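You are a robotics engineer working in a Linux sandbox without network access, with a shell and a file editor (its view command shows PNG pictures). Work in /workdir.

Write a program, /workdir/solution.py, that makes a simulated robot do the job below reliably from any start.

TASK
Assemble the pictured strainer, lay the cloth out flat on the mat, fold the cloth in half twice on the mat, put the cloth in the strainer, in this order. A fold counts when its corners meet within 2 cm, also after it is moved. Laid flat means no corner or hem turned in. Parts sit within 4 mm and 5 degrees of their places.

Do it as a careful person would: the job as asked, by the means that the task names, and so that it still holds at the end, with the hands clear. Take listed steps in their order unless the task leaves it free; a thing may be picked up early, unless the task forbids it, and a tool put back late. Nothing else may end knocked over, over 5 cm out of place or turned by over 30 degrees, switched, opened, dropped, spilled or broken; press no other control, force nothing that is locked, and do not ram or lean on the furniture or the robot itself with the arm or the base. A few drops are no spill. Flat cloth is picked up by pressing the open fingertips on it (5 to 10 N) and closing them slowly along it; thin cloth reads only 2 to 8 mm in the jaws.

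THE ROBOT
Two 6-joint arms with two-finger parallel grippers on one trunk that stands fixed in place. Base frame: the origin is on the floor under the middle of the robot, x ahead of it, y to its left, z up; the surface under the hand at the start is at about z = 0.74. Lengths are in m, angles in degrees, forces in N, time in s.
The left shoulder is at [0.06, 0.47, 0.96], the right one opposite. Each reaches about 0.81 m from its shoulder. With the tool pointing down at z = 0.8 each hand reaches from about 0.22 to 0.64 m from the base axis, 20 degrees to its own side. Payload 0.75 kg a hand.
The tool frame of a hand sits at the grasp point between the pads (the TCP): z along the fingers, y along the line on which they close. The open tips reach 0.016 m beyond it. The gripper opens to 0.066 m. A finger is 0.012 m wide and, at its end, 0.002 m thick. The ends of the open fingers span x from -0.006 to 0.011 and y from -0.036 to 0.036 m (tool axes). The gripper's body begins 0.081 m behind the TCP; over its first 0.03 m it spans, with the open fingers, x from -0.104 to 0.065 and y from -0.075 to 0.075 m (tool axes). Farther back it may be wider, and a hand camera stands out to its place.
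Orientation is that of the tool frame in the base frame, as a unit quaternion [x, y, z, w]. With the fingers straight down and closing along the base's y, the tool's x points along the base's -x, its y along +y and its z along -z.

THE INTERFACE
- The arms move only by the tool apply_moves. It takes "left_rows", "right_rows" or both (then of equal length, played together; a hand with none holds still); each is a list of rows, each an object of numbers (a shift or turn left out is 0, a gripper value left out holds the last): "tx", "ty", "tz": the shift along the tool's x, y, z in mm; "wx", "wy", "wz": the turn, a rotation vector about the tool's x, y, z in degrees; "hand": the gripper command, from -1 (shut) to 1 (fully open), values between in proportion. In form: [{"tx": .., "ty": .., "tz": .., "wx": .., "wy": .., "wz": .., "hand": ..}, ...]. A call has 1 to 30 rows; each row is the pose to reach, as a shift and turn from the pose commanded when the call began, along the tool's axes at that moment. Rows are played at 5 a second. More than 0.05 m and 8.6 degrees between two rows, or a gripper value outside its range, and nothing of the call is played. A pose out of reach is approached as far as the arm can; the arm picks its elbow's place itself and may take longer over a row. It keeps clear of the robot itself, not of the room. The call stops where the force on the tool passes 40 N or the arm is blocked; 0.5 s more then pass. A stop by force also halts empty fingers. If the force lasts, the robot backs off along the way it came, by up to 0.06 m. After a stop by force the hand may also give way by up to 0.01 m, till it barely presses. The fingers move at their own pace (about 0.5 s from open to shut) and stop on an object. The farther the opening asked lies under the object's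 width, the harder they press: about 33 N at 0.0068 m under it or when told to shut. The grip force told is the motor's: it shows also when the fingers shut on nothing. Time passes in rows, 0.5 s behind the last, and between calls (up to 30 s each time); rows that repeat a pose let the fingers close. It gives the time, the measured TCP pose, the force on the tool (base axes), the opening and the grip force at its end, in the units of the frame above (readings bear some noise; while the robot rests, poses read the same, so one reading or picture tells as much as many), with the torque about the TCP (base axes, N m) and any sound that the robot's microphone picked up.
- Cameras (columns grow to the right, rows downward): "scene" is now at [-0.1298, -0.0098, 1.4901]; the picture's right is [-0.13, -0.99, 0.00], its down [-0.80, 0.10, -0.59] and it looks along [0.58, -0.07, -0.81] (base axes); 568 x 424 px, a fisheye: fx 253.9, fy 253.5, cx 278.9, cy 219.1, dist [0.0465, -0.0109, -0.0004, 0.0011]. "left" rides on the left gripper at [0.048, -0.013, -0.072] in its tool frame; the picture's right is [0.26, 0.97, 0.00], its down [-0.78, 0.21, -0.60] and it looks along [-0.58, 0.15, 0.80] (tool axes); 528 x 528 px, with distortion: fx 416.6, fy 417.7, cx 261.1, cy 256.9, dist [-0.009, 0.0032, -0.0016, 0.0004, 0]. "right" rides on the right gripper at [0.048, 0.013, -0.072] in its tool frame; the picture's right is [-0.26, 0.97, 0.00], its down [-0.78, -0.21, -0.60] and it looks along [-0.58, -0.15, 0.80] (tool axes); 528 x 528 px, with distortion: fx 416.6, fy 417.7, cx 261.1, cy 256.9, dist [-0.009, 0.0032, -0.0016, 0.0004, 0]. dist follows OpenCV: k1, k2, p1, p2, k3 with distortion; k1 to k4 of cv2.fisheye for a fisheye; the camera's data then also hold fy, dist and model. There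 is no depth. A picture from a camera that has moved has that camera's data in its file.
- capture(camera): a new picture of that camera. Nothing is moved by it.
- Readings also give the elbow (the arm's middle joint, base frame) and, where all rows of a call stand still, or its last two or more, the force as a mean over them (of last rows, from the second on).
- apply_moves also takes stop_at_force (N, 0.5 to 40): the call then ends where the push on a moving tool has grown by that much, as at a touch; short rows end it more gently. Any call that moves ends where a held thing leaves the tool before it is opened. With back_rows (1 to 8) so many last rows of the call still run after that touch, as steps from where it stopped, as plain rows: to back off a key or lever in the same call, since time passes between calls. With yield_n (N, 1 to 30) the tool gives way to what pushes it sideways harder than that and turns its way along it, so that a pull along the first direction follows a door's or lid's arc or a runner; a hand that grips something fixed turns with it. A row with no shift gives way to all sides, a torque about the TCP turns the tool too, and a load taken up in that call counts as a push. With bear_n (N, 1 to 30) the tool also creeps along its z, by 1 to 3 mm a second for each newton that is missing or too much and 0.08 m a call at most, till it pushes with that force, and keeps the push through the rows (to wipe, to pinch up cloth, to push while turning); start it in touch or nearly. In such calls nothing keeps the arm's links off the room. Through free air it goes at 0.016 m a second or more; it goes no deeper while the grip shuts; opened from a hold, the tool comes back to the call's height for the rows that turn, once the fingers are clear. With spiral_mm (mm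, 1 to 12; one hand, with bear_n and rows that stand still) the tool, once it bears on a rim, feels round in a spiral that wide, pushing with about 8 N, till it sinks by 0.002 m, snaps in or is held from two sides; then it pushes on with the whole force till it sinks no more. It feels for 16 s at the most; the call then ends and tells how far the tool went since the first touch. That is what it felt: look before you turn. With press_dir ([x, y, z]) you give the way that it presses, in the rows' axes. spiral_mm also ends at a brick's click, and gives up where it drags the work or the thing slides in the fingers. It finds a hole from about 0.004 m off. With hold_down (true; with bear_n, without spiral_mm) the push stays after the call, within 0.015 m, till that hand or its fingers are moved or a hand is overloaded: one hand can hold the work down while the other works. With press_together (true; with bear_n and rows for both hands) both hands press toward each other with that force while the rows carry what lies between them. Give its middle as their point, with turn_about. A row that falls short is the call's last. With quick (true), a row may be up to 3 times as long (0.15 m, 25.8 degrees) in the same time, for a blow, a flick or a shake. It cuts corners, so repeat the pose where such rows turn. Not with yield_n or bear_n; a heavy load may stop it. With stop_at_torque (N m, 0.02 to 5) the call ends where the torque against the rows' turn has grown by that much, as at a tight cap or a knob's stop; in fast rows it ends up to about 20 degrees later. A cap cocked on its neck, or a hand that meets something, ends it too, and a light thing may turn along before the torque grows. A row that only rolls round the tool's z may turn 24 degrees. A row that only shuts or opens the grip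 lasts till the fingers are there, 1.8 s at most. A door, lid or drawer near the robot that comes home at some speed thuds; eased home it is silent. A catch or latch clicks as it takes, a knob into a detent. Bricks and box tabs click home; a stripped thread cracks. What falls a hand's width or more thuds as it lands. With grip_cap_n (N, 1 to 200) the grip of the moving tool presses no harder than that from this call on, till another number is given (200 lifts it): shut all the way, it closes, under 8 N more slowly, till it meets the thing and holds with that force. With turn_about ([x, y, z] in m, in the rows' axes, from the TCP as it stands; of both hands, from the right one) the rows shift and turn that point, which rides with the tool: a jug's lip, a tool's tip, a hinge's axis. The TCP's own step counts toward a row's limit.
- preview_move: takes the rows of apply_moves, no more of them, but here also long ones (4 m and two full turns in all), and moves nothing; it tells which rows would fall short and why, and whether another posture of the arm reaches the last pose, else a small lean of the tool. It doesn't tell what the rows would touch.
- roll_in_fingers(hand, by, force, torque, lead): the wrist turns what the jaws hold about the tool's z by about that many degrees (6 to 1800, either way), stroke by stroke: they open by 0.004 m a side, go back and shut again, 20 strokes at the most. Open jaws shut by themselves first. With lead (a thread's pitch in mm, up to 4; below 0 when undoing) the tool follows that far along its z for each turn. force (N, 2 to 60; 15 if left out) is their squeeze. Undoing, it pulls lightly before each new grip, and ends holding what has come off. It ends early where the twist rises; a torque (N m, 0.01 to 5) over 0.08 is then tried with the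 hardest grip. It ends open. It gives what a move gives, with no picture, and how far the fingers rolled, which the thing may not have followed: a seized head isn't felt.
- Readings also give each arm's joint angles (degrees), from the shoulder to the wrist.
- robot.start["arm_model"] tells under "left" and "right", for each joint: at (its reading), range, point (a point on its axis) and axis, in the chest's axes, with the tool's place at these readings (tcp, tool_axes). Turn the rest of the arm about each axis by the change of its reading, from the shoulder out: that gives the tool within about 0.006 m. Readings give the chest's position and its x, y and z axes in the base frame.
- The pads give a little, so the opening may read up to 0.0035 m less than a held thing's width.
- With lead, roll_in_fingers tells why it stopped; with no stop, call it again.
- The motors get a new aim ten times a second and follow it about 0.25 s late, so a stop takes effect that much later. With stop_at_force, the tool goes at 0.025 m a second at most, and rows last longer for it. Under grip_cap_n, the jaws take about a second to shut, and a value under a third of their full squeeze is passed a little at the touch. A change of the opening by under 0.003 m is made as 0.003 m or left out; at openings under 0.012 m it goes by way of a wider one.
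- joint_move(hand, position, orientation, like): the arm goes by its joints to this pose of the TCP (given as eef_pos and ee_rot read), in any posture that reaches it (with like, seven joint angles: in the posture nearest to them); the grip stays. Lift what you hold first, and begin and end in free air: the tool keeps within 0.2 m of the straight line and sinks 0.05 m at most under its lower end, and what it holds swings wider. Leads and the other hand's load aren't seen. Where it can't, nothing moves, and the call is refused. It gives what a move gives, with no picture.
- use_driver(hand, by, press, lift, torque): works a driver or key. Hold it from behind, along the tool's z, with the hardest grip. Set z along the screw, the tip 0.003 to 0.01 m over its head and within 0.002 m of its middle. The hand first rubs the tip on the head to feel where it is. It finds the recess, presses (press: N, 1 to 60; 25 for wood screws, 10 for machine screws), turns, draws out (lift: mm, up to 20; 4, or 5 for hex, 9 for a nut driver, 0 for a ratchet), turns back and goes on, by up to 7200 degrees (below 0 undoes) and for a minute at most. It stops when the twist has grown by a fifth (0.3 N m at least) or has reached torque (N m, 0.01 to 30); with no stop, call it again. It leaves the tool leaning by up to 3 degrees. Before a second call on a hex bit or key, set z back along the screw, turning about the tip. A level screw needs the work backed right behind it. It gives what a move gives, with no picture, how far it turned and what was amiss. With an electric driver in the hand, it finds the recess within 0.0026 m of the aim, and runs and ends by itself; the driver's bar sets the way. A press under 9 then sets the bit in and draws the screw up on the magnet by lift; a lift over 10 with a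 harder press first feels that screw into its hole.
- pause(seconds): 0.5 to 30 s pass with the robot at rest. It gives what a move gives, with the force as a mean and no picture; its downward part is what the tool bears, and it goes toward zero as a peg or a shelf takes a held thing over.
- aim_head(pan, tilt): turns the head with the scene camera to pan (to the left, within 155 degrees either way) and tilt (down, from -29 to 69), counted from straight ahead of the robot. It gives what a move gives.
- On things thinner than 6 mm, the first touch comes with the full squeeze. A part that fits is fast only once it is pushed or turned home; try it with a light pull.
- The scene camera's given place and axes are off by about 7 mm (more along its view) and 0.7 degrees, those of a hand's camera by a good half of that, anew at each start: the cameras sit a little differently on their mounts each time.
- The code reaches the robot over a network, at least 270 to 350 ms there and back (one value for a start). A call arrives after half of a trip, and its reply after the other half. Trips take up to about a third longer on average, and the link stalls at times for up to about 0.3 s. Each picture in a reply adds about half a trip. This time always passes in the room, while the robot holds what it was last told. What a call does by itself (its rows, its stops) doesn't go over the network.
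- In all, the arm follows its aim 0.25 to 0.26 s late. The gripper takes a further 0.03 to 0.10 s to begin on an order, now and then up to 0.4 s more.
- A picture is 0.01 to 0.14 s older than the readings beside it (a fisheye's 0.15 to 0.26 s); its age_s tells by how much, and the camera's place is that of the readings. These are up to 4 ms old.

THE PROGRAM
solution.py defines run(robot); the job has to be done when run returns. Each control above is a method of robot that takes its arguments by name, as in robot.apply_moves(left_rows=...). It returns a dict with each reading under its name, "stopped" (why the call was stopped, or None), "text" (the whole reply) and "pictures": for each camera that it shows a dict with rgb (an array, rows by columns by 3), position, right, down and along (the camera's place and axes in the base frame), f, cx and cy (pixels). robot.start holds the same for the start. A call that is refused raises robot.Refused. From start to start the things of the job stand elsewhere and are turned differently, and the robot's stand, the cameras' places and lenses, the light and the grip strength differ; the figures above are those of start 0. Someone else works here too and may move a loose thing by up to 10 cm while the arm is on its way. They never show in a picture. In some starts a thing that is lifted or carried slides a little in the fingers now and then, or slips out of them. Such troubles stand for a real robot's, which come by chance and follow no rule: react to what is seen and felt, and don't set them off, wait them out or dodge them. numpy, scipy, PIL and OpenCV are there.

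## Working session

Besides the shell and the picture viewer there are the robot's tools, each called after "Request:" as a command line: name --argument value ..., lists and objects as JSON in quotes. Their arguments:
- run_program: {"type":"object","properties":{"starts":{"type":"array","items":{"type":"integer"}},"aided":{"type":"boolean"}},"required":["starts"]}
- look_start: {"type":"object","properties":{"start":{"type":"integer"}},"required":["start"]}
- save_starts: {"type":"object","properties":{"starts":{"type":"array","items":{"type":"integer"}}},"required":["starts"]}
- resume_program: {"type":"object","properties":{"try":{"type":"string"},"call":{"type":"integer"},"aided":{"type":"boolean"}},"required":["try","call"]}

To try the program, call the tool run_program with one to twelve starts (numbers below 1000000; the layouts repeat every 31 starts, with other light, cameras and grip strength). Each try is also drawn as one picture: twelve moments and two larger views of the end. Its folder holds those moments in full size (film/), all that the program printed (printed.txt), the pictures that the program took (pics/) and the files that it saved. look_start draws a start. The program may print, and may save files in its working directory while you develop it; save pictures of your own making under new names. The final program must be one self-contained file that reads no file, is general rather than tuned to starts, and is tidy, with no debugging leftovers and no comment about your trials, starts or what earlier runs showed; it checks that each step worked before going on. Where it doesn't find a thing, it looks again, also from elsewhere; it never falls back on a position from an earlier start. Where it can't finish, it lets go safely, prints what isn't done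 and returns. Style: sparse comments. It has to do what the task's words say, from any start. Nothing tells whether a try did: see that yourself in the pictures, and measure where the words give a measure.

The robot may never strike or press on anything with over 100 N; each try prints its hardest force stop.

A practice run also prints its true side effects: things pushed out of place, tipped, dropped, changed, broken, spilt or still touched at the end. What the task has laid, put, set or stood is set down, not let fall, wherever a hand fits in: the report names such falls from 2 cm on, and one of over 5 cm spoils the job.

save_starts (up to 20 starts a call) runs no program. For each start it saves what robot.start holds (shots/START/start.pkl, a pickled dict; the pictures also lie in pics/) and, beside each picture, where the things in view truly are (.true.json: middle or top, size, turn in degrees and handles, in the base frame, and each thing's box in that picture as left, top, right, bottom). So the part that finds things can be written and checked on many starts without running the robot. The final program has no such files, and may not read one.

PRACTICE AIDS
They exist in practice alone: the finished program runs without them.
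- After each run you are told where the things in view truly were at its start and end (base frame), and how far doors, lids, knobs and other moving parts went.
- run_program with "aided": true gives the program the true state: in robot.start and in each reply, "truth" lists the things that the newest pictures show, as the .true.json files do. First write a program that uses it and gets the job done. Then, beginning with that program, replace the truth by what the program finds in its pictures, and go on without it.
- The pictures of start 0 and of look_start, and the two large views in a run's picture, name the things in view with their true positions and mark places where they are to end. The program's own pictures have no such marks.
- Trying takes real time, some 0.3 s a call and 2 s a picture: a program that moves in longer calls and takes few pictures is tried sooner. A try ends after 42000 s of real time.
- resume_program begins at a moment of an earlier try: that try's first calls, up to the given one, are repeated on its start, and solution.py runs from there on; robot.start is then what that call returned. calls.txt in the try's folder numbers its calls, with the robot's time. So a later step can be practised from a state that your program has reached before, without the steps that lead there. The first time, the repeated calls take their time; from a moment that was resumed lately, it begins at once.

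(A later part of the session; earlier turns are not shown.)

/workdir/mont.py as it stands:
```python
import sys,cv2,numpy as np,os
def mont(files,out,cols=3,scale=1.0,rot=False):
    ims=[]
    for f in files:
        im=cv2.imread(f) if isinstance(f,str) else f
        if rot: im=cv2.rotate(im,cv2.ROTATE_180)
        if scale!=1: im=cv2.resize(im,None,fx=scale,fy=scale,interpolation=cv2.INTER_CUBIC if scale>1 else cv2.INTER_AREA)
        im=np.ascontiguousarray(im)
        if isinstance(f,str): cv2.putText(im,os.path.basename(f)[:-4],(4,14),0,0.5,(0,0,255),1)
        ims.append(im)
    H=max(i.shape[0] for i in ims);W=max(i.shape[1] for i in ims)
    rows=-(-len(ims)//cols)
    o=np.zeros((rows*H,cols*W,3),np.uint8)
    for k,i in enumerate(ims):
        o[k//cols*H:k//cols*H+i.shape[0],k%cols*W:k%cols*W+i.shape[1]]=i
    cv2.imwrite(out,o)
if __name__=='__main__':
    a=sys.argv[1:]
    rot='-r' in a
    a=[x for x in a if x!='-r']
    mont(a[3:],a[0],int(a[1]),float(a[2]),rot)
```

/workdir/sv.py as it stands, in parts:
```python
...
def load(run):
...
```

```bash
cd /workdir && cat src/60_cloth_vision.py src/70_cloth.py src/85_dbg.py exp/e3.py build.py
```

```text
# ---------------------------------------------------------------- seeing the cloth

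SIDE = 0.26


def linen(view):
    return ramp(view.blue, -0.34, -0.25) * ramp(view.red, -0.07, -0.01) * ramp(view.blue, 0.03, -0.02) * ~view.dark


def stripes(view):
    return ramp(view.red, 0.2, 0.5) * ramp(view.blue, -0.36, -0.26) * ~view.dark


class Sight:
    """The cloth's footprint as the views show it."""

    def __init__(self, views, centre, half=0.3, step=0.001):
        self.views = views
        self.plan = plan = Plan(at(centre, MAT_TOP + 0.001), half, half, step)
        mask = (blur(hull(plan, views, linen), 1) > 0.5).astype(np.uint8)
        mask = cv2.morphologyEx(cv2.morphologyEx(mask, cv2.MORPH_OPEN, disc(2)), cv2.MORPH_CLOSE, disc(3))
        red = np.max([value * seen for value, seen in (plan.map(view, stripes(view)) for view in views)], 0)
        count, labels = cv2.connectedComponents(mask)
        weights = np.bincount(labels.ravel(), red.ravel() * mask.ravel(), count)
        self.mask = (labels == np.argmax(weights)) & (mask > 0)
        contours = cv2.findContours(self.mask.astype(np.uint8), cv2.RETR_EXTERNAL, cv2.CHAIN_APPROX_NONE)[0]
        self.outline = plan.place(contours[0][:, 0, ::-1]) if contours else np.zeros((0, 3))
        self.points = plan.points[self.mask]
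        dbg_sight(self)  # DBG

    def inward(self, p, radius=0.03):
        near = self.points[norm(self.points[:, :2] - p[:2]) < radius]
        return unit(at(near.mean(0) - p, 0))


# ---------------------------------------------------------------- handling the cloth

PRESS = 6.0
HAND_BODY = np.array([[x, y * side, -0.081] for x, y in ((0.035, 0.075), (-0.035, 0.075), (0, 0.075), (0.065, 0.03), (-0.104, 0.03),
                                                         (0.065, 0), (-0.104, 0), (-0.07, 0.03)) for side in (1, -1)])


def tips(T):
    return apply(T, [0, 0, TIP])


def hand_pose(arm, tip, R):
    """The tool pose with the fingertips at tip, leaned outward as far as it takes to reach there."""
    for extra in range(0, 62, 2):
        S = arm.leaned_out(R, tip, extra)
        T = pose(tip - S[:, 2] * TIP, S)
        if arm.reach(T, margin=2) is not None:
            return T
    raise Failed(f'the {arm.name} arm does not reach the cloth\'s place')


class Handling:
    def __init__(self, rig, mat, sieve):
        self.rig, self.mat, self.sieve = rig, mat, sieve
        self.middle = mat[:3, 3]
        dish = sieve @ inverse(SIEVE_SEAT)
        self.obstacles = [(DISH, dish), (SIEVE, sieve)] + [(RAIL, dish @ seat) for seat in RAIL_SEATS]
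        self.yaw = {}

    def ground(self, p):
        return MAT_TOP if np.abs(apply(inverse(self.mat), p)[:2]).max() < MAT_HALF else TABLE

    def look(self, centre, arms):
        views = []
        for arm in arms:
            views += self.rig.look_at(arm, at(centre, MAT_TOP), arm.bearing(centre), -12, 0.42, -0.15)
        return Sight(views, centre)

    def plan_pinch(self, arm, point, closing, opening, slack=15, turn_to=0):
        """Cost, tool pose and yaw for fingertips that close level along the heading closing."""
        best = np.inf, None, None
        for swerve, flip, lean in itertools.product(sorted(np.arange(-slack, slack + 1, 7.5), key=abs), (90, -90),
                                                    sorted(range(-40, 41, 5), key=abs)):
            yaw = closing + swerve + flip
            cost = abs(swerve) / 10 + abs(lean) / 15 + max(abs(wrap(yaw + a - arm.bearing(point))) for a in (0, turn_to)) / 120
            if cost >= best[0]:
                continue
            R = tool_down(yaw, lean)
            T = pose(at(point, self.ground(point) + 0.006 * abs(R[2, 0])) - R[:, 2] * TIP, R)
            if any(arm.reach(S, margin=2) is None for S in (T, backed(T, 0.06))):
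                continue
            body = apply(T, np.r_[HAND_BODY, finger_points(opening)[16:]])
            room = min([shape.distance(S, body) for shape, S in self.obstacles] + [body[:len(HAND_BODY), 2].min() - MAT_TOP])
            cost += 400 * max(0, 0.008 - room)
            if cost < best[0]:
                best = cost, T, yaw
        return best

    def pinch(self, grips, opening, press=PRESS):
        """Press the open fingertips down at the given poses and close them slowly."""
        rig, arms = self.rig, list(grips)
        rig.travel({arm: backed(T, 0.06) for arm, T in grips.items()}, opening)
        rig.follow({arm: [backed(T, 0.014)] for arm, T in grips.items()}, 0.02)
        rig.settle(arms, 0.002, 1, 2)
        forces = {arm: -press * UP for arm in arms}
        rig.follow({arm: [T] for arm, T in grips.items()}, 0.006, forces=forces)
        dbg('pressed', [(arm.name, mm(difference(arm.tool(), T)), last_force(arm)) for arm, T in grips.items()])  # DBG
        rig.play({arm: [arm.goal] * 3 for arm in arms}, {arm: opening * np.array([0.6, 0.3, 0]) for arm in arms}, forces)
        dbg('pinched', [(arm.name, arm.width, mm(difference(arm.tool(), T))[:3], last_force(arm)) for arm, T in grips.items()])  # DBG
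        return all(arm.width > 0.0005 for arm in arms)

    def carry(self, routes, step=0.025):
        """Take the fingertips of each arm through its points."""
        return self.rig.follow({arm: [hand_pose(arm, np.array(p, float), tool_down(self.yaw[arm])) for p in route]
                                for arm, route in routes.items()}, step)

    def release(self, arms, away=np.zeros(3), opening=0.026):
        rig = self.rig
        rig.grip(arms, opening)
        rig.follow({arm: [arm.drawn_in(shifted(arm.tool(arm.goal), away + UP * 0.025), 0),
                          arm.drawn_in(shifted(arm.tool(arm.goal), away + UP * 0.11), 0.03)] for arm in arms}, 0.02)

# ---- debugging (development builds only)
import pickle, time, os, traceback
DBG = dict(calls=[], notes=[], t=0.0, truth={}, n=0, pics=0, file=None, draw=os.environ.get('DRAW'))
np.set_printoptions(suppress=True, precision=4, linewidth=200)


def dbg(*a):
    if DBG['file'] is None:
        DBG['file'] = open(os.environ.get('DBGLOG', 'dbg.txt'), 'w')
    print(f"[{DBG['n']} {DBG['t']:.0f}s p{DBG['pics']}]", *[np.round(x, 4) if isinstance(x, (float, np.ndarray)) else x for x in a], file=DBG['file'], flush=True)


def note(tag, **k):
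    DBG['notes'].append((tag, DBG['n'], k))


def dbg_view(view):
    view.index = DBG['pics']
    note('view', index=view.index, T=view.T, arm=view.arm.name if view.arm else None, cloth=DBG['truth'].get('cloth'))


def dbg_play(rig, paths, forces, last):
    if rig.stopped:
        dbg('STOPPED', rig.stopped)
    for arm in paths:
        if last:
            note('play', arm=arm.name, goal=arm.goal, q=arm.q, aim=arm.aim, way=arm.way, bias=arm.bias, n=len(paths[arm]), force=(forces or {}).get(arm), T=arm.tool(), G=arm.tool(arm.goal), width=arm.width)


def dbg_fit(pairs, T, seen, agree):
    if DBG['draw']:
        ims = {}
        for (shape, view), e in zip(pairs, seen):
            k = 3 if view.fisheye else 1.5
            if view not in ims:
                ims[view] = cv2.resize(np.ascontiguousarray(view.raw[..., ::-1]), None, fx=k, fy=k, interpolation=cv2.INTER_CUBIC)
            for pts, col in ((shape.outline(view, T)[1], (255, 0, 0)), (e[1], (0, 0, 255))):
                for u in pts:
                    cv2.circle(ims[view], tuple(int(x) for x in np.clip(((u + .5) * k - .5) * 8, -9999, 99999)), 9, col, -1, cv2.LINE_AA, 3)
        DBG['fits'] = DBG.get('fits', 0) + 1
        for view, im in ims.items():
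            cv2.putText(im, f'{agree:.2f}', (5, 40), 0, 0.8, (0, 255, 255), 2)
            cv2.imwrite(f"{DBG['draw']}/fit_{DBG['fits']:03d}_{view.index:03d}.png", im)


def mm(d):
    return np.round(np.asarray(d) * ([1000] * 3 + [57.3] * 3)[:len(d)], 1)


def dbg_image(name, im):
    if DBG['draw']:
        cv2.imwrite(f"{DBG['draw']}/{name}_{DBG['pics']:03d}.png", im)


def truth(name):
    return DBG['truth'].get(name)


class Recorder:
    def __init__(s, robot):
        s.robot, s.start, s.Refused = robot, robot.start, robot.Refused
        s.keep(robot.start)

    def keep(s, r):
        DBG['t'] = r.get('time_s', DBG['t'])
        names = {t['name'] for t in r.get('truth') or []}
        for n in names:
            DBG['truth'][n] = [t for t in r['truth'] if t['name'] == n]

    def __getattr__(s, name):
        def call(**k):
            try:
                r = getattr(s.robot, name)(**k)
            except s.Refused as e:
                DBG['calls'].append((name, k, str(e))); dbg('REFUSED', name, e)
                raise
            DBG['n'] += 1; DBG['pics'] += len(r['pictures']); s.keep(r)
            DBG['calls'].append((name, k, {a: (b if a != 'pictures' else {c: {x: y for x, y in p.items() if x != 'rgb'} for c, p in b.items()}) for a, b in r.items()}))
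            if 'sound' in r['text'] or 'heard' in r['text']:
                dbg('SOUND', [l for l in r['text'].split('\n') if 'sound' in l or 'heard' in l])
            return r
        return call


def recorded(fn):
    def run(robot):
        t0 = time.process_time()
        try:
            fn(Recorder(robot))
        except BaseException:
            dbg(traceback.format_exc())
            raise
        finally:
            dbg('cpu', time.process_time() - t0)
            if not os.environ.get('DBGLOG'):
                pickle.dump((robot.start, DBG['calls'], DBG['notes']), open('log.pkl', 'wb'))
    return run



def last_force(arm):
    return [c for c in DBG['calls'] if not isinstance(c[2], str)][-1][2].get(arm.name + '_ft_force')


def dbg_sight(s):
    note('sight', views=[v.index for v in s.views], centre=s.plan.points[s.plan.shape[0] // 2, s.plan.shape[1] // 2], cloth=DBG['truth'].get('cloth'))
    if DBG['draw']:
        ims = []
        for v in s.views:
            rgb, seen = s.plan.map(v, v.rgb)
            im = np.ascontiguousarray(np.uint8(np.clip(rgb * seen[..., None], 0, 255))[..., ::-1])
            c = np.round(s.plan.cell(s.outline)).astype(int)
            im[c[:, 0], c[:, 1]] = (255, 0, 0)
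            ims.append(im[::-1, ::-1])
        cv2.imwrite(f"{DBG['draw']}/sight_{DBG['pics']:03d}.png", np.hstack(ims))


SIGS = {0: (.275, .09, 1.066), 1: (.363, .208, 1.044), 2: (.418, .251, .985), 3: (.281, .069, 1.068), 4: (.328, .13, .984), 5: (.343, .087, 1.006), 6: (.333, .12, 1.039), 7: (.328, .132, 1.026), 8: (.275, .091, 1.062), 9: (.324, .144, 1.061), 10: (.336, .111, 1.033), 11: (.355, .221, 1.027), 12: (.374, .239, .985), 13: (.322, .146, 1.0), 14: (.321, .15, 1.04), 15: (.261, .126, 1.073)}


def which(robot):
    return min(SIGS, key=lambda s: norm(np.array(SIGS[s]) - robot.start['left_eef_pos']))


def true_corners(mat):
    c = np.array(truth('cloth')[0]['own_corners'])
    return apply(mat, c - truth('mat')[0]['top'])


def show(tag, mat):
    c = true_corners(mat)
    dbg(tag, 'open', truth('cloth')[0]['lies_open'], 'top', truth('cloth')[0]['top_z'], np.round((c - [0, mat[1, 3], MAT_TOP]) * 1000).astype(int).tolist(),
        'sides', np.round(norm(c - np.roll(c, -1, 0)) * 1000).astype(int))
    return c


def stretch(h, centre, widths):
    rig = h.rig
    for d in widths:
        if not h.carry({arm: [centre + [0, arm.side * d / 2, 0]] for arm in rig.arms}):
            return None
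        got = tips(rig.left.tool())[1] - tips(rig.right.tool())[1]
        dbg('stretch', round(d * 1000), 'lag', round((d - got) * 1000, 1), last_force(rig.left), last_force(rig.right), rig.left.width, rig.right.width)
        if d - got > 0.011:
            break
    return got


def cloth_test(robot, rig, mat, sieve):
    s = which(robot)
    h = Handling(rig, mat, sieve)
    L, R, my = rig.left, rig.right, mat[1, 3]
    straddle_a, p_off, corner_style, fold_style = s % 2 == 0, (0.04, 0.065)[s // 2 % 2], s % 3, s // 6 % 2
    dbg('VARIANT', s, straddle_a, p_off, corner_style, fold_style)
    rig.park(); rig.look()
    c = show('start', mat)
    centre = at(np.array(truth('cloth')[0]['centre']), MAT_TOP)
    views = rig.look_at(L, centre, L.bearing(centre), -15, 0.36, -0.25) + rig.look_at(L, centre, L.bearing(centre) - 70, -15, 0.36, -0.25)
    sight = Sight(views, centre, 0.22)
    inward = sight.inward(c[0])
    if straddle_a:
        _, T, h.yaw[L] = h.plan_pinch(L, c[0] + inward * 0.015, heading(inward) + 90, 0.042, 45)
        h.pinch({L: T}, 0.042)
    else:
        _, T, h.yaw[L] = h.plan_pinch(L, c[0] + inward * 0.016, heading(inward) + 45, 0.03, 45)
        h.pinch({L: T}, 0.03)
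    rig.look(L)
    p = tips(T)
    yaw0 = h.yaw[L]
    h.carry({L: [at(p - [0.03, 0, 0], 0.86), [0.5, p[1] - 0.03, 1.1]]})
    h.yaw[L] = L.bearing([0.4, my + 0.1]) + (0, 40, -40)[s // 4]
    h.carry({L: [[0.42, my - 0.04 if my > 0.02 else my, 1.135]]})
    rig.rest(1); rig.look(); show('hung', mat)
    y0 = tips(L.tool(L.goal))[1]
    h.carry({L: [[0.42, y0 + 0.02, 1.09], [0.42, y0 + 0.36, 0.765]]}, 0.02)
    rig.look(); c = show('kite', mat)
    sight = h.look(np.array([0.42, y0 + 0.08, MAT_TOP]), [R])
    out = sight.outline
    k = int(np.argmax(norm(out[:, :2] - tips(L.tool())[:2])))
    tip = out[k]
    options = []
    for way in (1, -1):
        walk = out[(k + way * np.arange(150)) % len(out)]
        options.append(walk[np.argmax(norm(walk - tip) > p_off)])
    P = min(options, key=lambda q: q[0])
    inward = sight.inward(P, 0.02)
    dbg('tip', tip, 'P', P, heading(inward))
    _, T, h.yaw[R] = h.plan_pinch(R, P + inward * 0.009, heading(inward), 0.032, 30)
    h.pinch({R: T}, 0.032)
    rig.look(R)
    yc = my + 0.05
    d0 = norm((tips(L.tool()) - tips(R.tool()))[:2])
    h.carry({arm: [at(tips(arm.tool(arm.goal)) - [0, arm.side * 0.02, 0], 0.83)] for arm in rig.arms})
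    h.yaw[L], h.yaw[R] = np.clip(h.yaw[L], -80, 60), np.clip(h.yaw[R], -60, 80)
    h.carry({arm: [[0.34, yc + arm.side * (d0 - 0.04) / 2, 0.99]] for arm in rig.arms})
    d = stretch(h, np.array([0.34, yc, 0.99]), d0 + np.arange(-0.025, 0.07, 0.012))
    rig.look(); show('stretched', mat)
    if d:
        d -= 0.006
        h.carry({arm: [[0.32, yc + arm.side * d / 2, 0.95], [0.53, yc + arm.side * d / 2, 0.758]] for arm in rig.arms}, 0.02)
    h.release(rig.arms)

    def corner_grip(arm, corner, along, inward_normal, style):
        """along: unit vector along the held edge toward the other corner."""
        diag = unit(along + inward_normal)
        if style == 0:
            return h.plan_pinch(arm, corner + along * 0.012 + inward_normal * 0.010, heading(inward_normal), 0.034, 45)
        if style == 1:
            return h.plan_pinch(arm, corner + diag * 0.014, heading(diag) + 90, 0.034, 15)
        return h.plan_pinch(arm, corner + along * 0.012 + inward_normal * 0.018, heading(inward_normal), 0.034, 45)

    for attempt in range(3):
        sight = h.look(np.array([0.43, my, MAT_TOP]), rig.arms)
        rig.park(); rig.look(); c = show(f'laid {attempt}', mat)
        sides = norm(c - np.roll(c, -1, 0))
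        if sides.min() > 0.245 and min(norm(c[:2] - c[2:])) > 0.35 and truth('cloth')[0]['lies_open'] > 0.9:
            break
        best = np.inf,
        for i in range(4):
            a, b = c[i], c[(i + 1) % 4]
            if a[1] < b[1]:
                a, b = b, a
            along = unit(at(b - a, 0)); n = np.cross(UP, along)
            n *= np.sign(n @ (sight.points.mean(0) - a))
            hid = sum(norm(sight.outline[:, :2] - q[:2]).min() for q in (a, b))
            crowd = sum(max(0, 0.06 - np.sort(norm(c - q))[1]) for q in (a, b))
            ga, gb = corner_grip(L, a, along, n, corner_style), corner_grip(R, b, -along, n, corner_style)
            cost = 100 * hid + 50 * crowd + 60 * max(0, 0.255 - sides[i]) + 0.2 * (ga[0] + gb[0]) + 0.5 * (n[0] < 0)
            dbg('pair', i, cost, hid, crowd, sides[i])
            if cost < best[0]:
                best = cost, ga, gb, along
        if len(best) == 1:
            return
        _, ga, gb, along = best
        h.pinch({L: ga[1], R: gb[1]}, 0.034)
        turn_by = wrap(-90 - heading(along))
        h.yaw[L], h.yaw[R] = ga[2], gb[2]
        mid = (tips(ga[1]) + tips(gb[1])) / 2
        h.carry({arm: [at(tips(arm.tool(arm.goal)) * 0.9 + mid * 0.1, 0.84)] for arm in rig.arms})
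        for arm in rig.arms:
            h.yaw[arm] = np.clip(wrap(h.yaw[arm] + turn_by - arm.bearing(mid)), -150, 150) + arm.bearing(mid)
        yc = my + np.clip(-my, -0.035, 0.035)
        h.carry({arm: [[0.46, yc + arm.side * 0.1, 1.02]] for arm in rig.arms})
        d = stretch(h, np.array([0.52, yc, 1.02]), np.arange(0.205, 0.27, 0.01))
        rig.look(); show('curtain', mat)
        if d:
            d -= 0.004
            h.carry({arm: [[0.55, yc + arm.side * d / 2, 1.0], [0.52, yc + arm.side * d / 2, 0.96], [0.325, yc + arm.side * d / 2, 0.765], [0.30, yc + arm.side * d / 2, 0.752]] for arm in rig.arms}, 0.02)
        rig.look(); show('down', mat)
        h.release(rig.arms, np.array([-0.01, 0, 0]))
    else:
        return

    # fold 1, toward the robot
    order = np.argsort(c[:, 0])
    near, far = (sorted(c[k], key=lambda q: -q[1]) for k in (order[:2], order[2:]))
    grips, routes = {}, {}
    for arm, i in ((L, 0), (R, 1)):
        along, n = unit(at(far[1 - i] - far[i], 0)), unit(at(near[i] - far[i], 0))
        cost, grips[arm], h.yaw[arm] = corner_grip(arm, far[i], along, n, corner_style)
        dbg('fold grip', cost, grips[arm][:3, 2], h.yaw[arm])
        a = tips(grips[arm])
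        inset = (a - far[i]) @ n
        b = at(a + (near[i] - far[i]) - n * 2 * inset, MAT_TOP + 0.008)
        routes[arm] = [a + (b - a) * (1 - np.cos(t)) / 2 + UP * (0.085, 0.06)[fold_style] * np.sin(t) + along * 0.004 * np.sin(t) for t in np.radians(np.arange(20, 181, 20))]
    h.pinch(grips, 0.034)
    h.carry({arm: r[:5] for arm, r in routes.items()}, 0.02); rig.look(); show('mid fold', mat)
    h.carry({arm: r[5:] for arm, r in routes.items()}, 0.02); show('end fold', mat)
    h.release(rig.arms, np.array([-0.012, 0, 0]))
    show('released', mat)
    sight = h.look(np.array([0.38, my, MAT_TOP]), rig.arms)
    rig.park(); rig.look(); c = show('folded once', mat)

    # fold 2
    centre, size, angle = sight.plan.box(sight.mask)
    dbg('box', centre, size, angle)
    long = toward(angle + (0 if size[0] > size[1] else 90))
    long *= np.sign(long[1])
    arm = L if centre[1] > -0.01 else R
    n = -long * arm.side
    end = centre - n * size.max() / 2
    inset = (0.010, 0.018)[s % 2]
    _, T, h.yaw[arm] = h.plan_pinch(arm, end + n * inset, heading(n), 0.04, 0)
    h.pinch({arm: T}, 0.04, (6, 9)[s // 2 % 2])
    a = tips(T); b = at(a + n * (size.max() - 2 * inset), MAT_TOP + 0.012)
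    route = [a + (b - a) * (1 - np.cos(t)) / 2 + UP * (0.085, 0.06)[fold_style] * np.sin(t) for t in np.radians(np.arange(20, 181, 20))]
    h.carry({arm: route[:5]}, 0.02)
    rig.look_at(rig.other(arm), at(centre, 0.77), rig.other(arm).bearing(centre), 15, 0.36, 0); show('mid fold 2', mat)
    rig.park(rig.other(arm))
    h.carry({arm: route[5:]}, 0.02); show('end fold 2', mat)
    h.release([arm], n * 0.012)
    sight = h.look(centre + n * 0.06, rig.arms)
    rig.park(); rig.look(); c = show('folded twice', mat)

    # into the sieve
    corner = c.mean(0)
    out = sight.outline
    diag = unit(at(sight.points.mean(0) - corner, 0))
    corner = out[np.argmin(out @ diag)]
    _, T, h.yaw[R] = h.plan_pinch(R, corner + diag * 0.024, heading(diag) + 90, 0.06, 15)
    h.pinch({R: T}, 0.06)
    a = tips(T)
    h.carry({R: [at(a + diag * 0.06, 0.83), at(a + diag * 0.08, 1.0)]}, 0.02)
    rig.look(); show('lifted', mat)
    mesh = sieve[:3, 3] + UP * MESH_HEIGHT
    h.carry({R: [at(mesh + diag * 0.07, 1.0), at(mesh + diag * 0.07, mesh[2] + 0.16), at(mesh - diag * 0.07, mesh[2] + 0.012)]}, 0.02)
    h.release([R], opening=0.035)
    rig.look_at(R, mesh, 0, -18, 0.3, -0.25)
    rig.park(); rig.look(); show('in sieve', mat)


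def run(robot):
    rig = Rig(robot)
    mat = calibrate(rig)
    try:
        sieve = assemble(rig, mat)
    except Failed as e:
        dbg('FAILED', e, traceback.format_exc()); print('FAILED', e)
        return
    try:
        cloth_test(robot, rig, mat, sieve)
    except Exception as e:
        dbg('FAILED', e, traceback.format_exc()); print('FAILED', e)
"""build.py MAIN [final]: concatenates src/ with the given main into solution.py"""
import sys,glob,re
main=sys.argv[1]; final=len(sys.argv)>2
parts=[f for f in sorted(glob.glob('/workdir/src/[0-8]*.py')) if not(final and 'dbg' in f)]+[main]
s=''.join(open(f).read() for f in parts)
if final: s=''.join(l for l in s.splitlines(True) if not l.rstrip().endswith('# DBG')); s=re.sub(r'\n{4,}','\n\n\n',s).rstrip()+'\n'
else: s+='\n\nrun = recorded(run)\n'
open('/workdir/solution.py','w').write(s); compile(s,'solution.py','exec')
```

View /workdir/start0/pics/000_scene.png

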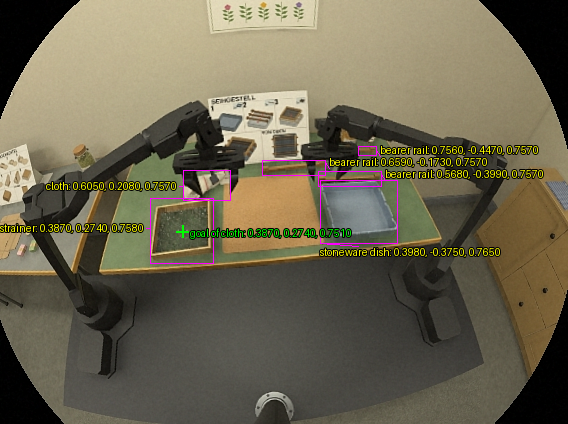

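```bash
cd /workdir && cat sv.py pv.py && ls runs | tail -15 && grep -v "calib\|eased\|side dish\|rail\|held\|inspect\|grasp\|gripped\|stretch " runs/009_start6/dbg.txt | tail -42 | cut -c1-230
```

```text
"""Offline access to the Sights of a run: sights(run) -> list of (pic index, views, centre, true corners)"""
import replay,pickle,numpy as np,cv2,sys,os
from pv import pics
m=replay.module()
def load(run):
    start,calls,notes=pickle.load(open(f'/workdir/runs/{run}/log.pkl','rb'))
    P=pics(run); metas=[(c,p) for call in calls if not isinstance(call[2],str) for c,p in call[2]['pictures'].items()]
    N={k['index']:k for t,n,k in notes if t=='view'}
    def raw(i):
        p=dict(metas[i-1][1]); p['rgb']=cv2.imread(P[i-1])[...,::-1].copy(); return p
    cache=f'/workdir/runs/{run}/cal.pkl'
    if not os.path.exists(cache):
        dbg=m.dbg; m.dbg=lambda *a:None; m.DBG['pics']=0
        rec=m.Recorder(replay.Fake('/workdir/runs/'+run)); rig=m.Rig(rec); mat=m.calibrate(rig); m.dbg=dbg
        pickle.dump((mat,{a.name:(a.balance,a.fingers) for a in rig.arms}|{'scene':(rig.scene_balance,None)},np.array(m.truth('mat')[0]['top']) if m.truth('mat') else None),open(cache,'wb'))
    mat,cams,true_mat=pickle.load(open(cache,'rb'))
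    def get(i):
        v=m.View(raw(i),*cams[metas[i-1][0]]); v.T=N[i]['T']; v.index=i; v.name=metas[i-1][0]; return v
    out=[]
    for t,n,k in notes:
        if t=='sight':
            c=m.apply(mat,np.array(k['cloth'][0]['own_corners'])-true_mat) if k['cloth'] else None
            out.append((k['views'][-1] if k['views'] else 0,k['views'],k['centre'],c))
    return mat,get,out
def mosaic(views,plan):
    best=np.zeros(plan.shape); im=np.zeros(plan.shape+(3,),np.float32)
    for v in views:
        rgb,dark,seen=plan.map(v,v.rgb,v.dark); q=seen*(dark<0.5)*(v.eye[2]-plan.z)/m.norm(plan.points-v.eye)**2
        if not best.any(): q=q*10
        im[q>best]=rgb[q>best]; best=np.maximum(best,q)
    return np.ascontiguousarray(np.uint8(np.clip(im,0,255))[...,::-1])
def draw(views,centre,c,label,half=0.22,extra=None):
    plan=m.Plan(m.at(centre,m.MAT_TOP),half,half,0.001); im=mosaic(views,plan)
    pt=lambda p:tuple(int(x) for x in np.round(plan.cell(p))[::-1])
    if extra: extra(im,pt)
    im=np.ascontiguousarray(im[::-1,::-1]); pt2=lambda p:tuple(plan.shape[0]-1-x for x in pt(p))
    if c is not None:
        for k,p in enumerate(c): cv2.circle(im,pt2(p),3,(255,0,0),-1); cv2.putText(im,str(k),tuple(np.add(pt2(p),4)),0,0.5,(255,0,0),2)
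    cv2.putText(im,label,(4,20),0,0.7,(0,0,255),2); return im
if __name__=='__main__':
    from mont import mont
    ims=[]
    for spec in sys.argv[3:]:
        run,idx=spec.split(':'); mat,get,S=load(run)
        for k in (range(len(S)) if idx=='*' else map(int,idx.split(','))):
            if k<len(S):
                i,vs,centre,c=S[k]; ims.append(draw([get(j) for j in vs],centre if c is None else (c.max(0)+c.min(0))/2,c,f'{run[4:].replace("start","s")} #{k} p{i}'))
    mont(ims,'/workdir/v/a.png',int(sys.argv[1]),float(sys.argv[2]))
"""pv.py cols scale [-r] RUN:i,j,k-l ... -> v/a.png (pictures by their index in dbg.txt)"""
import sys,glob,os,cv2,numpy as np
from mont import mont
def pics(run):
    return [f for f in sorted(glob.glob(f'/workdir/runs/{run}/pics/*.png'),key=lambda f:int(os.path.basename(f).split('_')[0])) if not os.path.basename(f).startswith('000_')]
if __name__=='__main__':
    a=sys.argv[1:]; rot='-r' in a; a=[x for x in a if x!='-r']; ims=[]
    for spec in a[2:]:
        run,idx=spec.split(':'); P=pics(run)
        for part in idx.split(','):
            lo,_,hi=part.partition('~')
            for i in range(int(lo),int(hi or lo)+1):
                if i>len(P): continue
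                f=P[i-1 if i>0 else i]; im=cv2.imread(f)
                if rot and 'scene' not in f: im=cv2.rotate(im,cv2.ROTATE_180)
                if 'scene' in f: im=cv2.resize(im[70:290,150:414],None,fx=2,fy=2,interpolation=cv2.INTER_CUBIC)
                im=np.ascontiguousarray(im); cv2.putText(im,f'{run[4:].replace("start","s")} p{i}',(4,24),0,0.9,(0,0,255),2); ims.append(im)
    mont(ims,'/workdir/v/a.png',int(a[0]),float(a[1]))
008_start7
008_start8
008_start9
009_start0
009_start1
009_start10
009_start11
009_start2
009_start3
009_start4
009_start5
009_start6
009_start7
009_start8
009_start9
[208 364s p48] start open 0.23 top 0.8 [[688, 381, -3], [652, 292, -3], [577, 247, 5], [606, 393, 13]] sides [ 95  87 148  85]
[216 380s p50] pressed [('left', array([ 0.6, -2.4,  3.8, -0.5, -0. , -0.1]), [-5.2, 0.6, 10.2])]
[217 387s p50] pinched [('left', 0.0029, array([ 2.1, -4.5,  3.9]), [-4.3, -1.3, 9.0])]
[222 398s p52] hung open 0.13 top 1.151 [[426, 8, 407], [467, -19, 151], [372, -27, 31], [470, -19, 148]] sides [261 153 153 264]
[224 404s p53] kite open 0.41 top 0.791 [[434, 359, 36], [455, 176, 2], [373, 64, 1], [429, 150, 1]] sides [187 139 102 212]
[226 409s p54] tip [0.34   0.0019 0.745 ] P [0.308  0.0589 0.745 ] 22.5586
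[230 417s p54] pressed [('right', array([-0.9, -0.8,  1.3, -0.3, -0.1,  0.3]), [-3.8, -6.1, 11.1])]
[231 423s p54] pinched [('right', 0.0039, array([ 1.4, -0.6,  1.4]), [0.7, 0.7, 12.4])]
[242 437s p56] stretched open 0.15 top 1.003 [[351, 205, 259], [316, 33, 95], [346, -145, 202], [319, 18, 100]] sides [240 210 195 247]
[251 456s p59] laid 0 open 0.46 top 0.775 [[551, 216, -1], [362, 27, 11], [508, -138, 1], [369, 12, 6]] sides [268 221 205 273]
[251 456s p59] pair 0 3.727 0.0145 0.0427 0.2676
[251 456s p59] pair 1 5.0074 0.0066 0.0427 0.2207
[251 456s p59] pair 2 5.5894 0.0022 0.0427 0.2047
[251 456s p59] pair 3 3.2767 0.01 0.0427 0.2733
[256 466s p59] pressed [('left', array([-1.2,  4. ,  0.3,  0.5,  0.2,  0.2]), [-6.2, 3.3, 11.1]), ('right', array([ 0.6, -2.8,  1.6, -0. ,  0.1, -0.5]), [-1.6, -1.9, 11.5])]
[257 468s p59] pinched [('left', 0.0019, array([0.5, 2.6, 0.4]), [-0.1, 0.1, 11.3]), ('right', 0.0072, array([ 3.6, -4.1,  1.4]), [-2.1, -3.1, 10.5])]
[267 481s p60] curtain open 0.1 top 1.04 [[520, 173, 276], [523, 173, 58], [511, -81, 29], [514, -103, 286]] sides [218 256 258 276]
[269 487s p61] down open 0.93 top 0.772 [[301, 171, 10], [547, 160, 1], [550, -110, 1], [297, -102, 21]] sides [247 270 254 273]
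[277 503s p64] laid 1 open 0.96 top 0.76 [[286, 172, 7], [547, 160, 1], [550, -110, 1], [279, -101, -1]] sides [261 270 271 273]
[277 503s p64] fold grip 0.7944 [-0.004  -0.0871 -0.9962] 267.3729
[277 503s p64] fold grip 0.4467 [ 0.  0. -1.] 88.1268
[281 511s p64] pressed [('left', array([ 1.8,  2.6,  2. ,  0.5, -0.4,  0.1]), [-4.8, 5.2, 9.2]), ('right', array([-0.4, -2.9,  0.6, -0.3,  0.4,  0.1]), [-1.2, -0.9, 10.8])]
[282 518s p64] pinched [('left', 0.0024, array([1.8, 0.4, 1.9]), [-3.3, 3.7, 8.4]), ('right', 0.0025, array([ 0.2, -1.4,  1. ]), [-3.1, -1.0, 11.3])]
[284 521s p65] mid fold open 0.58 top 0.819 [[293, 171, 6], [396, 157, 60], [393, -99, 63], [298, -105, 4]] sides [117 256 112 276]
[285 525s p65] end fold open 0.48 top 0.766 [[289, 169, 3], [297, 165, 8], [290, -99, 10], [296, -105, 1]] sides [ 10 264  12 274]
[293 537s p68] folded once open 0.54 top 0.759 [[288, 169, 3], [295, 164, 15], [265, -96, 7], [297, -105, 2]] sides [ 15 262  34 274]
[293 537s p68] box [ 0.3468 -0.0062  0.745 ] [0.2874 0.1552] 86.4237
[296 544s p68] pressed [('left', array([-1.3,  1. ,  2.2,  0.1, -0. , -0.2]), [-2.0, 3.0, 16.3])]
[297 547s p68] pinched [('left', 0.0083, array([-1.7, -1.7,  2.4]), [-1.0, 0.9, 16.7])]
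[299 553s p68] STOPPED stopped in row 7 (right hand): the arm was blocked (hand on something outside); the commanded pose is now the measured one
[300 553s p69] mid fold 2 open 0.39 top 0.825 [[264, 135, -3], [308, 37, 81], [259, -72, 8], [295, -89, 2]] sides [136 140  40 226]
[303 559s p69] end fold 2 open 0.3 top 0.781 [[241, 30, -3], [297, -73, 21], [258, -76, 6], [297, -89, 1]] sides [120  42  41 132]
[311 574s p72] folded twice open 0.32 top 0.78 [[239, 31, -4], [295, -122, 1], [259, -75, 7], [298, -88, 1]] sides [164  60  42 133]
[312 579s p72] STOPPED stopped in row 13 (right hand): the force on the tool passed its limit at 47 N (the readings are from after the stop); the commanded pose is now the measured one
[313 580s p72] STOPPED stopped in row 4 (right hand): the force on the tool passed its limit at 57 N (the readings are from after the stop); the commanded pose is now the measured one
[314 583s p72] STOPPED stopped in row 7 (right hand): the force on the tool passed its limit at 46 N (the readings are from after the stop); the commanded pose is now the measured one
[314 583s p72] pressed [('right', array([ 58.8, -66.6,  70.6,  -1.3,  -3. ,  -9.6]), [-0.9, 0.1, 4.8])]
[315 584s p72] pinched [('right', 0.0124, array([ 71.2, -88.7,  72.2]), [-0.2, -13.2, 12.7])]
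[316 586s p72] STOPPED stopped in row 4 (right hand): the force on the tool passed its limit at 43 N (the readings are from after the stop); the commanded pose is now the measured one
[317 586s p73] lifted open 0.32 top 0.78 [[239, 31, -4], [295, -122, 1], [259, -75, 7], [298, -88, 1]] sides [164  60  42 133]
[325 602s p75] in sieve open 0.32 top 0.78 [[239, 31, -4], [295, -122, 1], [259, -75, 7], [298, -88, 1]] sides [164  60  42 133]
[325 602s p75] cpu 12.6753
```

```bash
cd /workdir && python3 -c "
import pickle
s,calls,notes=pickle.load(open('runs/009_start6/log.pkl','rb'))
for n in notes:
    if n[0]=='sight': print(n[2]['views'], n[2]['cloth'])
"; cat runs/009_start6/printed.txt | tail -20; ls runs/009_start6
```

```text
[49, 50] [{'name': 'cloth', 'centre': [0.613, 0.262, 0.758], 'corners': [[0.582, 0.172, 0.741], [0.63, 0.165, 0.754], [0.685, 0.328, 0.741], [0.586, 0.361, 0.747]], 'top_z': 0.8, 'own_corners': [[0.685, 0.328, 0.741], [0.648, 0.24, 0.741], [0.573, 0.196, 0.749], [0.603, 0.341, 0.757]], 'lies_open': 0.23}]
[54] [{'name': 'cloth', 'centre': [0.377, 0.147, 0.753], 'corners': [[0.297, 0.065, 0.762], [0.335, -0.007, 0.75], [0.431, 0.309, 0.779], [0.394, 0.311, 0.763]], 'top_z': 0.791, 'own_corners': [[0.431, 0.309, 0.779], [0.45, 0.126, 0.746], [0.367, 0.015, 0.745], [0.423, 0.1, 0.745]], 'lies_open': 0.4}]
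[57, 58] [{'name': 'cloth', 'centre': [0.474, -0.026, 0.748], 'corners': [[0.355, -0.022, 0.755], [0.499, -0.189, 0.745], [0.546, 0.165, 0.743], [0.546, 0.165, 0.743]], 'top_z': 0.775, 'own_corners': [[0.546, 0.165, 0.743], [0.355, -0.022, 0.755], [0.499, -0.189, 0.745], [0.362, -0.037, 0.75]], 'lies_open': 0.46}]
[62, 63] [{'name': 'cloth', 'centre': [0.409, -0.021, 0.746], 'corners': [[0.271, -0.149, 0.743], [0.542, -0.161, 0.745], [0.542, 0.109, 0.745], [0.281, 0.124, 0.751]], 'top_z': 0.76, 'own_corners': [[0.281, 0.124, 0.751], [0.542, 0.109, 0.745], [0.542, -0.161, 0.745], [0.271, -0.149, 0.743]], 'lies_open': 0.96}]
[66, 67] [{'name': 'cloth', 'centre': [0.339, -0.014, 0.747], 'corners': [[0.257, -0.144, 0.751], [0.4, -0.154, 0.759], [0.407, 0.121, 0.759], [0.287, 0.127, 0.753]], 'top_z': 0.759, 'own_corners': [[0.283, 0.121, 0.747], [0.29, 0.116, 0.759], [0.257, -0.144, 0.751], [0.289, -0.153, 0.746]], 'lies_open': 0.54}]
[70, 71] [{'name': 'cloth', 'centre': [0.324, -0.07, 0.751], 'corners': [[0.232, -0.016, 0.74], [0.288, -0.174, 0.757], [0.397, -0.135, 0.745], [0.407, -0.026, 0.75]], 'top_z': 0.78, 'own_corners': [[0.232, -0.016, 0.74], [0.287, -0.17, 0.745], [0.251, -0.123, 0.751], [0.29, -0.136, 0.745]], 'lies_open': 0.32}]
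cal.pkl
calls.txt
dbg.txt
film
film.png
log.pkl
pics
printed.txt
solution.py
```

```bash
cd /workdir && python3 pv.py 3 1.0 -r 009_start6:57,58,62,63,66,67; python3 -c "import mujoco" ; python3 -c "import numba"; which gcc g++ cc clang
```

```text
Traceback (most recent call last):
  File "<string>", line 1, in <module>
    import numba
ModuleNotFoundError: No module named 'numba'
which: no gcc in (/usr/local/sbin:/usr/local/bin:/usr/sbin:/usr/bin:/sbin:/bin)
which: no g++ in (/usr/local/sbin:/usr/local/bin:/usr/sbin:/usr/bin:/sbin:/bin)
which: no cc in (/usr/local/sbin:/usr/local/bin:/usr/sbin:/usr/bin:/sbin:/bin)
which: no clang in (/usr/local/sbin:/usr/local/bin:/usr/sbin:/usr/bin:/sbin:/bin)
```

View /workdir/v/a.png

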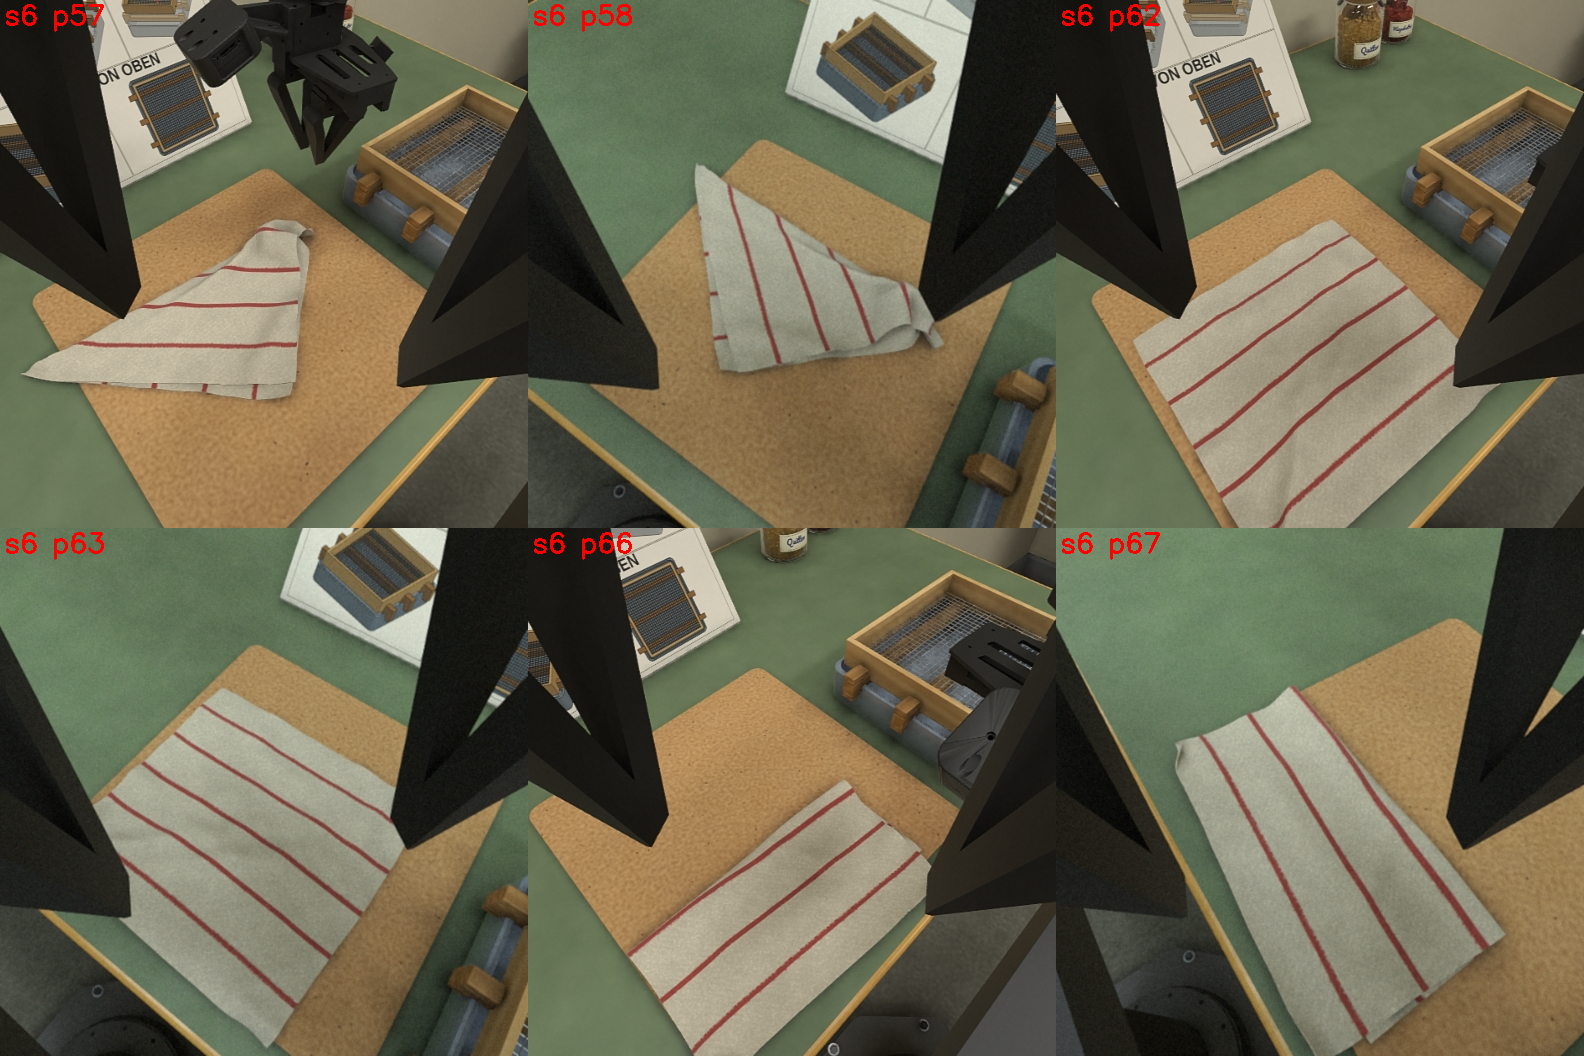

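```bash
cd /workdir && cat replay.py calls.py && grep -h "STOPPED\|REFUSED" runs/009_start*/dbg.txt | sed 's/^\[[^]]*\] //; s/row [0-9]*/row N/; s/at [0-9]* N/at X N/' | sort | uniq -c | cut -c1-220; for s in 0 5; do grep -B6 -A12 FAILED runs/009_start$s/dbg.txt | grep -v "^    " | cut -c1-200; done
```

```text
"""replay.py RUN_DIR [draw]: runs solution.py on the logged replies of a try"""
import sys,os,pickle,glob,cv2,numpy as np,runpy,shutil
class End(BaseException): pass
class Fake:
    class Refused(Exception): pass
    def __init__(s,d):
        s.start,s.calls,s.notes=pickle.load(open(d+'/log.pkl','rb')); s.i=0
        s.pics=[f for f in sorted(glob.glob(d+'/pics/*.png'),key=lambda f:int(os.path.basename(f).split('_')[0])) if not os.path.basename(f).startswith('000_')]
        n=sum(len(c[2]['pictures']) for c in s.calls if not isinstance(c[2],str)); s.pics=s.pics[len(s.pics)-n:]; s.k=0
    def __getattr__(s,name):
        def call(**k):
            if s.i>=len(s.calls) or s.calls[s.i][0]!=name: raise End(f'replay ends at call {s.i}')
            r=s.calls[s.i][2]; s.i+=1
            if isinstance(r,str): raise s.Refused(r)
            r=dict(r); r['pictures']={c:dict(p) for c,p in r['pictures'].items()}
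            for c,p in r['pictures'].items():
                assert c in s.pics[s.k]; p['rgb']=cv2.imread(s.pics[s.k])[...,::-1].copy(); s.k+=1
            return r
        return call
def module(path='/workdir/solution.py'):
    os.environ.setdefault('DBGLOG','/dev/stdout')
    import importlib.util
    sp=importlib.util.spec_from_file_location('sol',path); m=importlib.util.module_from_spec(sp); sp.loader.exec_module(m); return m
if __name__=='__main__':
    if len(sys.argv)>2:
        shutil.rmtree('/workdir/draw',ignore_errors=True); os.makedirs('/workdir/draw'); os.environ['DRAW']='/workdir/draw'
    try: module().run(Fake(sys.argv[1]))
    except End as e: print(e)
import pickle,numpy as np,sys
np.set_printoptions(suppress=True,precision=1,linewidth=200)
start,calls,notes=pickle.load(open(f'runs/{sys.argv[1]}/log.pkl','rb'))
a,b=int(sys.argv[2]),int(sys.argv[3]); arms=sys.argv[4:] or ['right']
N={(n,k['arm']):k for t,n,k in notes if t=='play'}
for i,(name,k,r) in enumerate([c for c in calls if not isinstance(c[2],str)],1):
    if a<=i<=b:
        for arm in arms:
            if name=='apply_moves' and arm+'_rows' in k:
                p=N.get((i,arm))
                print(i,arm[0],round(r['time_s'],1),len(k[arm+'_rows']),'T',p and p['T'][:3,3]*1000,'-G',p and (p['T']-p['G'])[:3,3]*1000,'w',r[arm+'_width'],r[arm+'_grasp_force'],'F',r[arm+'_ft_force'],r['stopped'] or '')
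      1 STOPPED stopped in row N (left hand): the arm was blocked (arm near the other arm); the commanded pose is now the measured one
      1 STOPPED stopped in row N (left hand): the arm was blocked (hand on the other arm); the commanded pose is now the measured one
      1 STOPPED stopped in row N (left hand): the force on the tool passed its limit at X N (the readings are from after the stop); the commanded pose is now the measured one
      3 STOPPED stopped in row N (left hand): the held thing left the tool; the commanded pose is now the measured one
      1 STOPPED stopped in row N (right hand): the arm was blocked (hand on something outside); the commanded pose is now the measured one
      9 STOPPED stopped in row N (right hand): the force on the tool passed its limit at X N (the readings are from after the stop); the commanded pose is now the measured one
      2 STOPPED stopped in row N (right hand): the held thing left the tool; the commanded pose is now the measured one
[106 187s p31] side dish 2 0.9442 [-0.  0.  0. -0. -0. -0.]
[106 187s p31] inspect 0.9032 [ 1.4  0.1 -0.7  0.2 -2.6 -0.1] 0.0018
[109 193s p32] rail again 0.9 [-0.4  1.8 -0.   0.  -0.  -0.3]
[109 193s p32] grasp [ 0.7585 -0.4432  0.7617] [ 0.642 -0.032 -0.766] 0.0345
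[116 201s p32] at grasp [ 0.7  2.1  2.  -0.  -0.3  0.4] 0.0346 0.0345
[117 203s p32] gripped 0.0213 33.0 [ 0.   1.6  0.4 -0.   0.   0.4]
[118 204s p32] FAILED the right arm does not reach its way Traceback (most recent call last):
  File "solution.py", line 1658, in run
  File "solution.py", line 1220, in assemble
  File "solution.py", line 1108, in place_rail
  File "solution.py", line 1019, in lower_into
  File "solution.py", line 474, in move
[111 201s p31] side dish 2 0.8444 [-0.3  0.7  0.   0.   0.   0.2]
[111 201s p31] inspect 0.747 [-9.   2.   7.6  0.4 39.6  0.2] 0.0156
[114 205s p32] rail again 1.0 [-2.  -4.  -4.3 -0.8  7.6 -0.3]
[114 205s p32] grasp [ 0.3231 -0.3821  0.7957] [ 0.  0. -1.] 0.028
[119 212s p32] at grasp [ 0.  -0.3 -0.3  0.1 -0.  -0.5] 0.0282 0.028
[120 213s p32] gripped 0.0189 25.2 [-0.9 -0.5 -1.1  0.   0.2 -0.2]
[121 214s p32] FAILED the right arm does not reach its way Traceback (most recent call last):
  File "solution.py", line 1658, in run
  File "solution.py", line 1220, in assemble
  File "solution.py", line 1108, in place_rail
  File "solution.py", line 1019, in lower_into
  File "solution.py", line 474, in move
```

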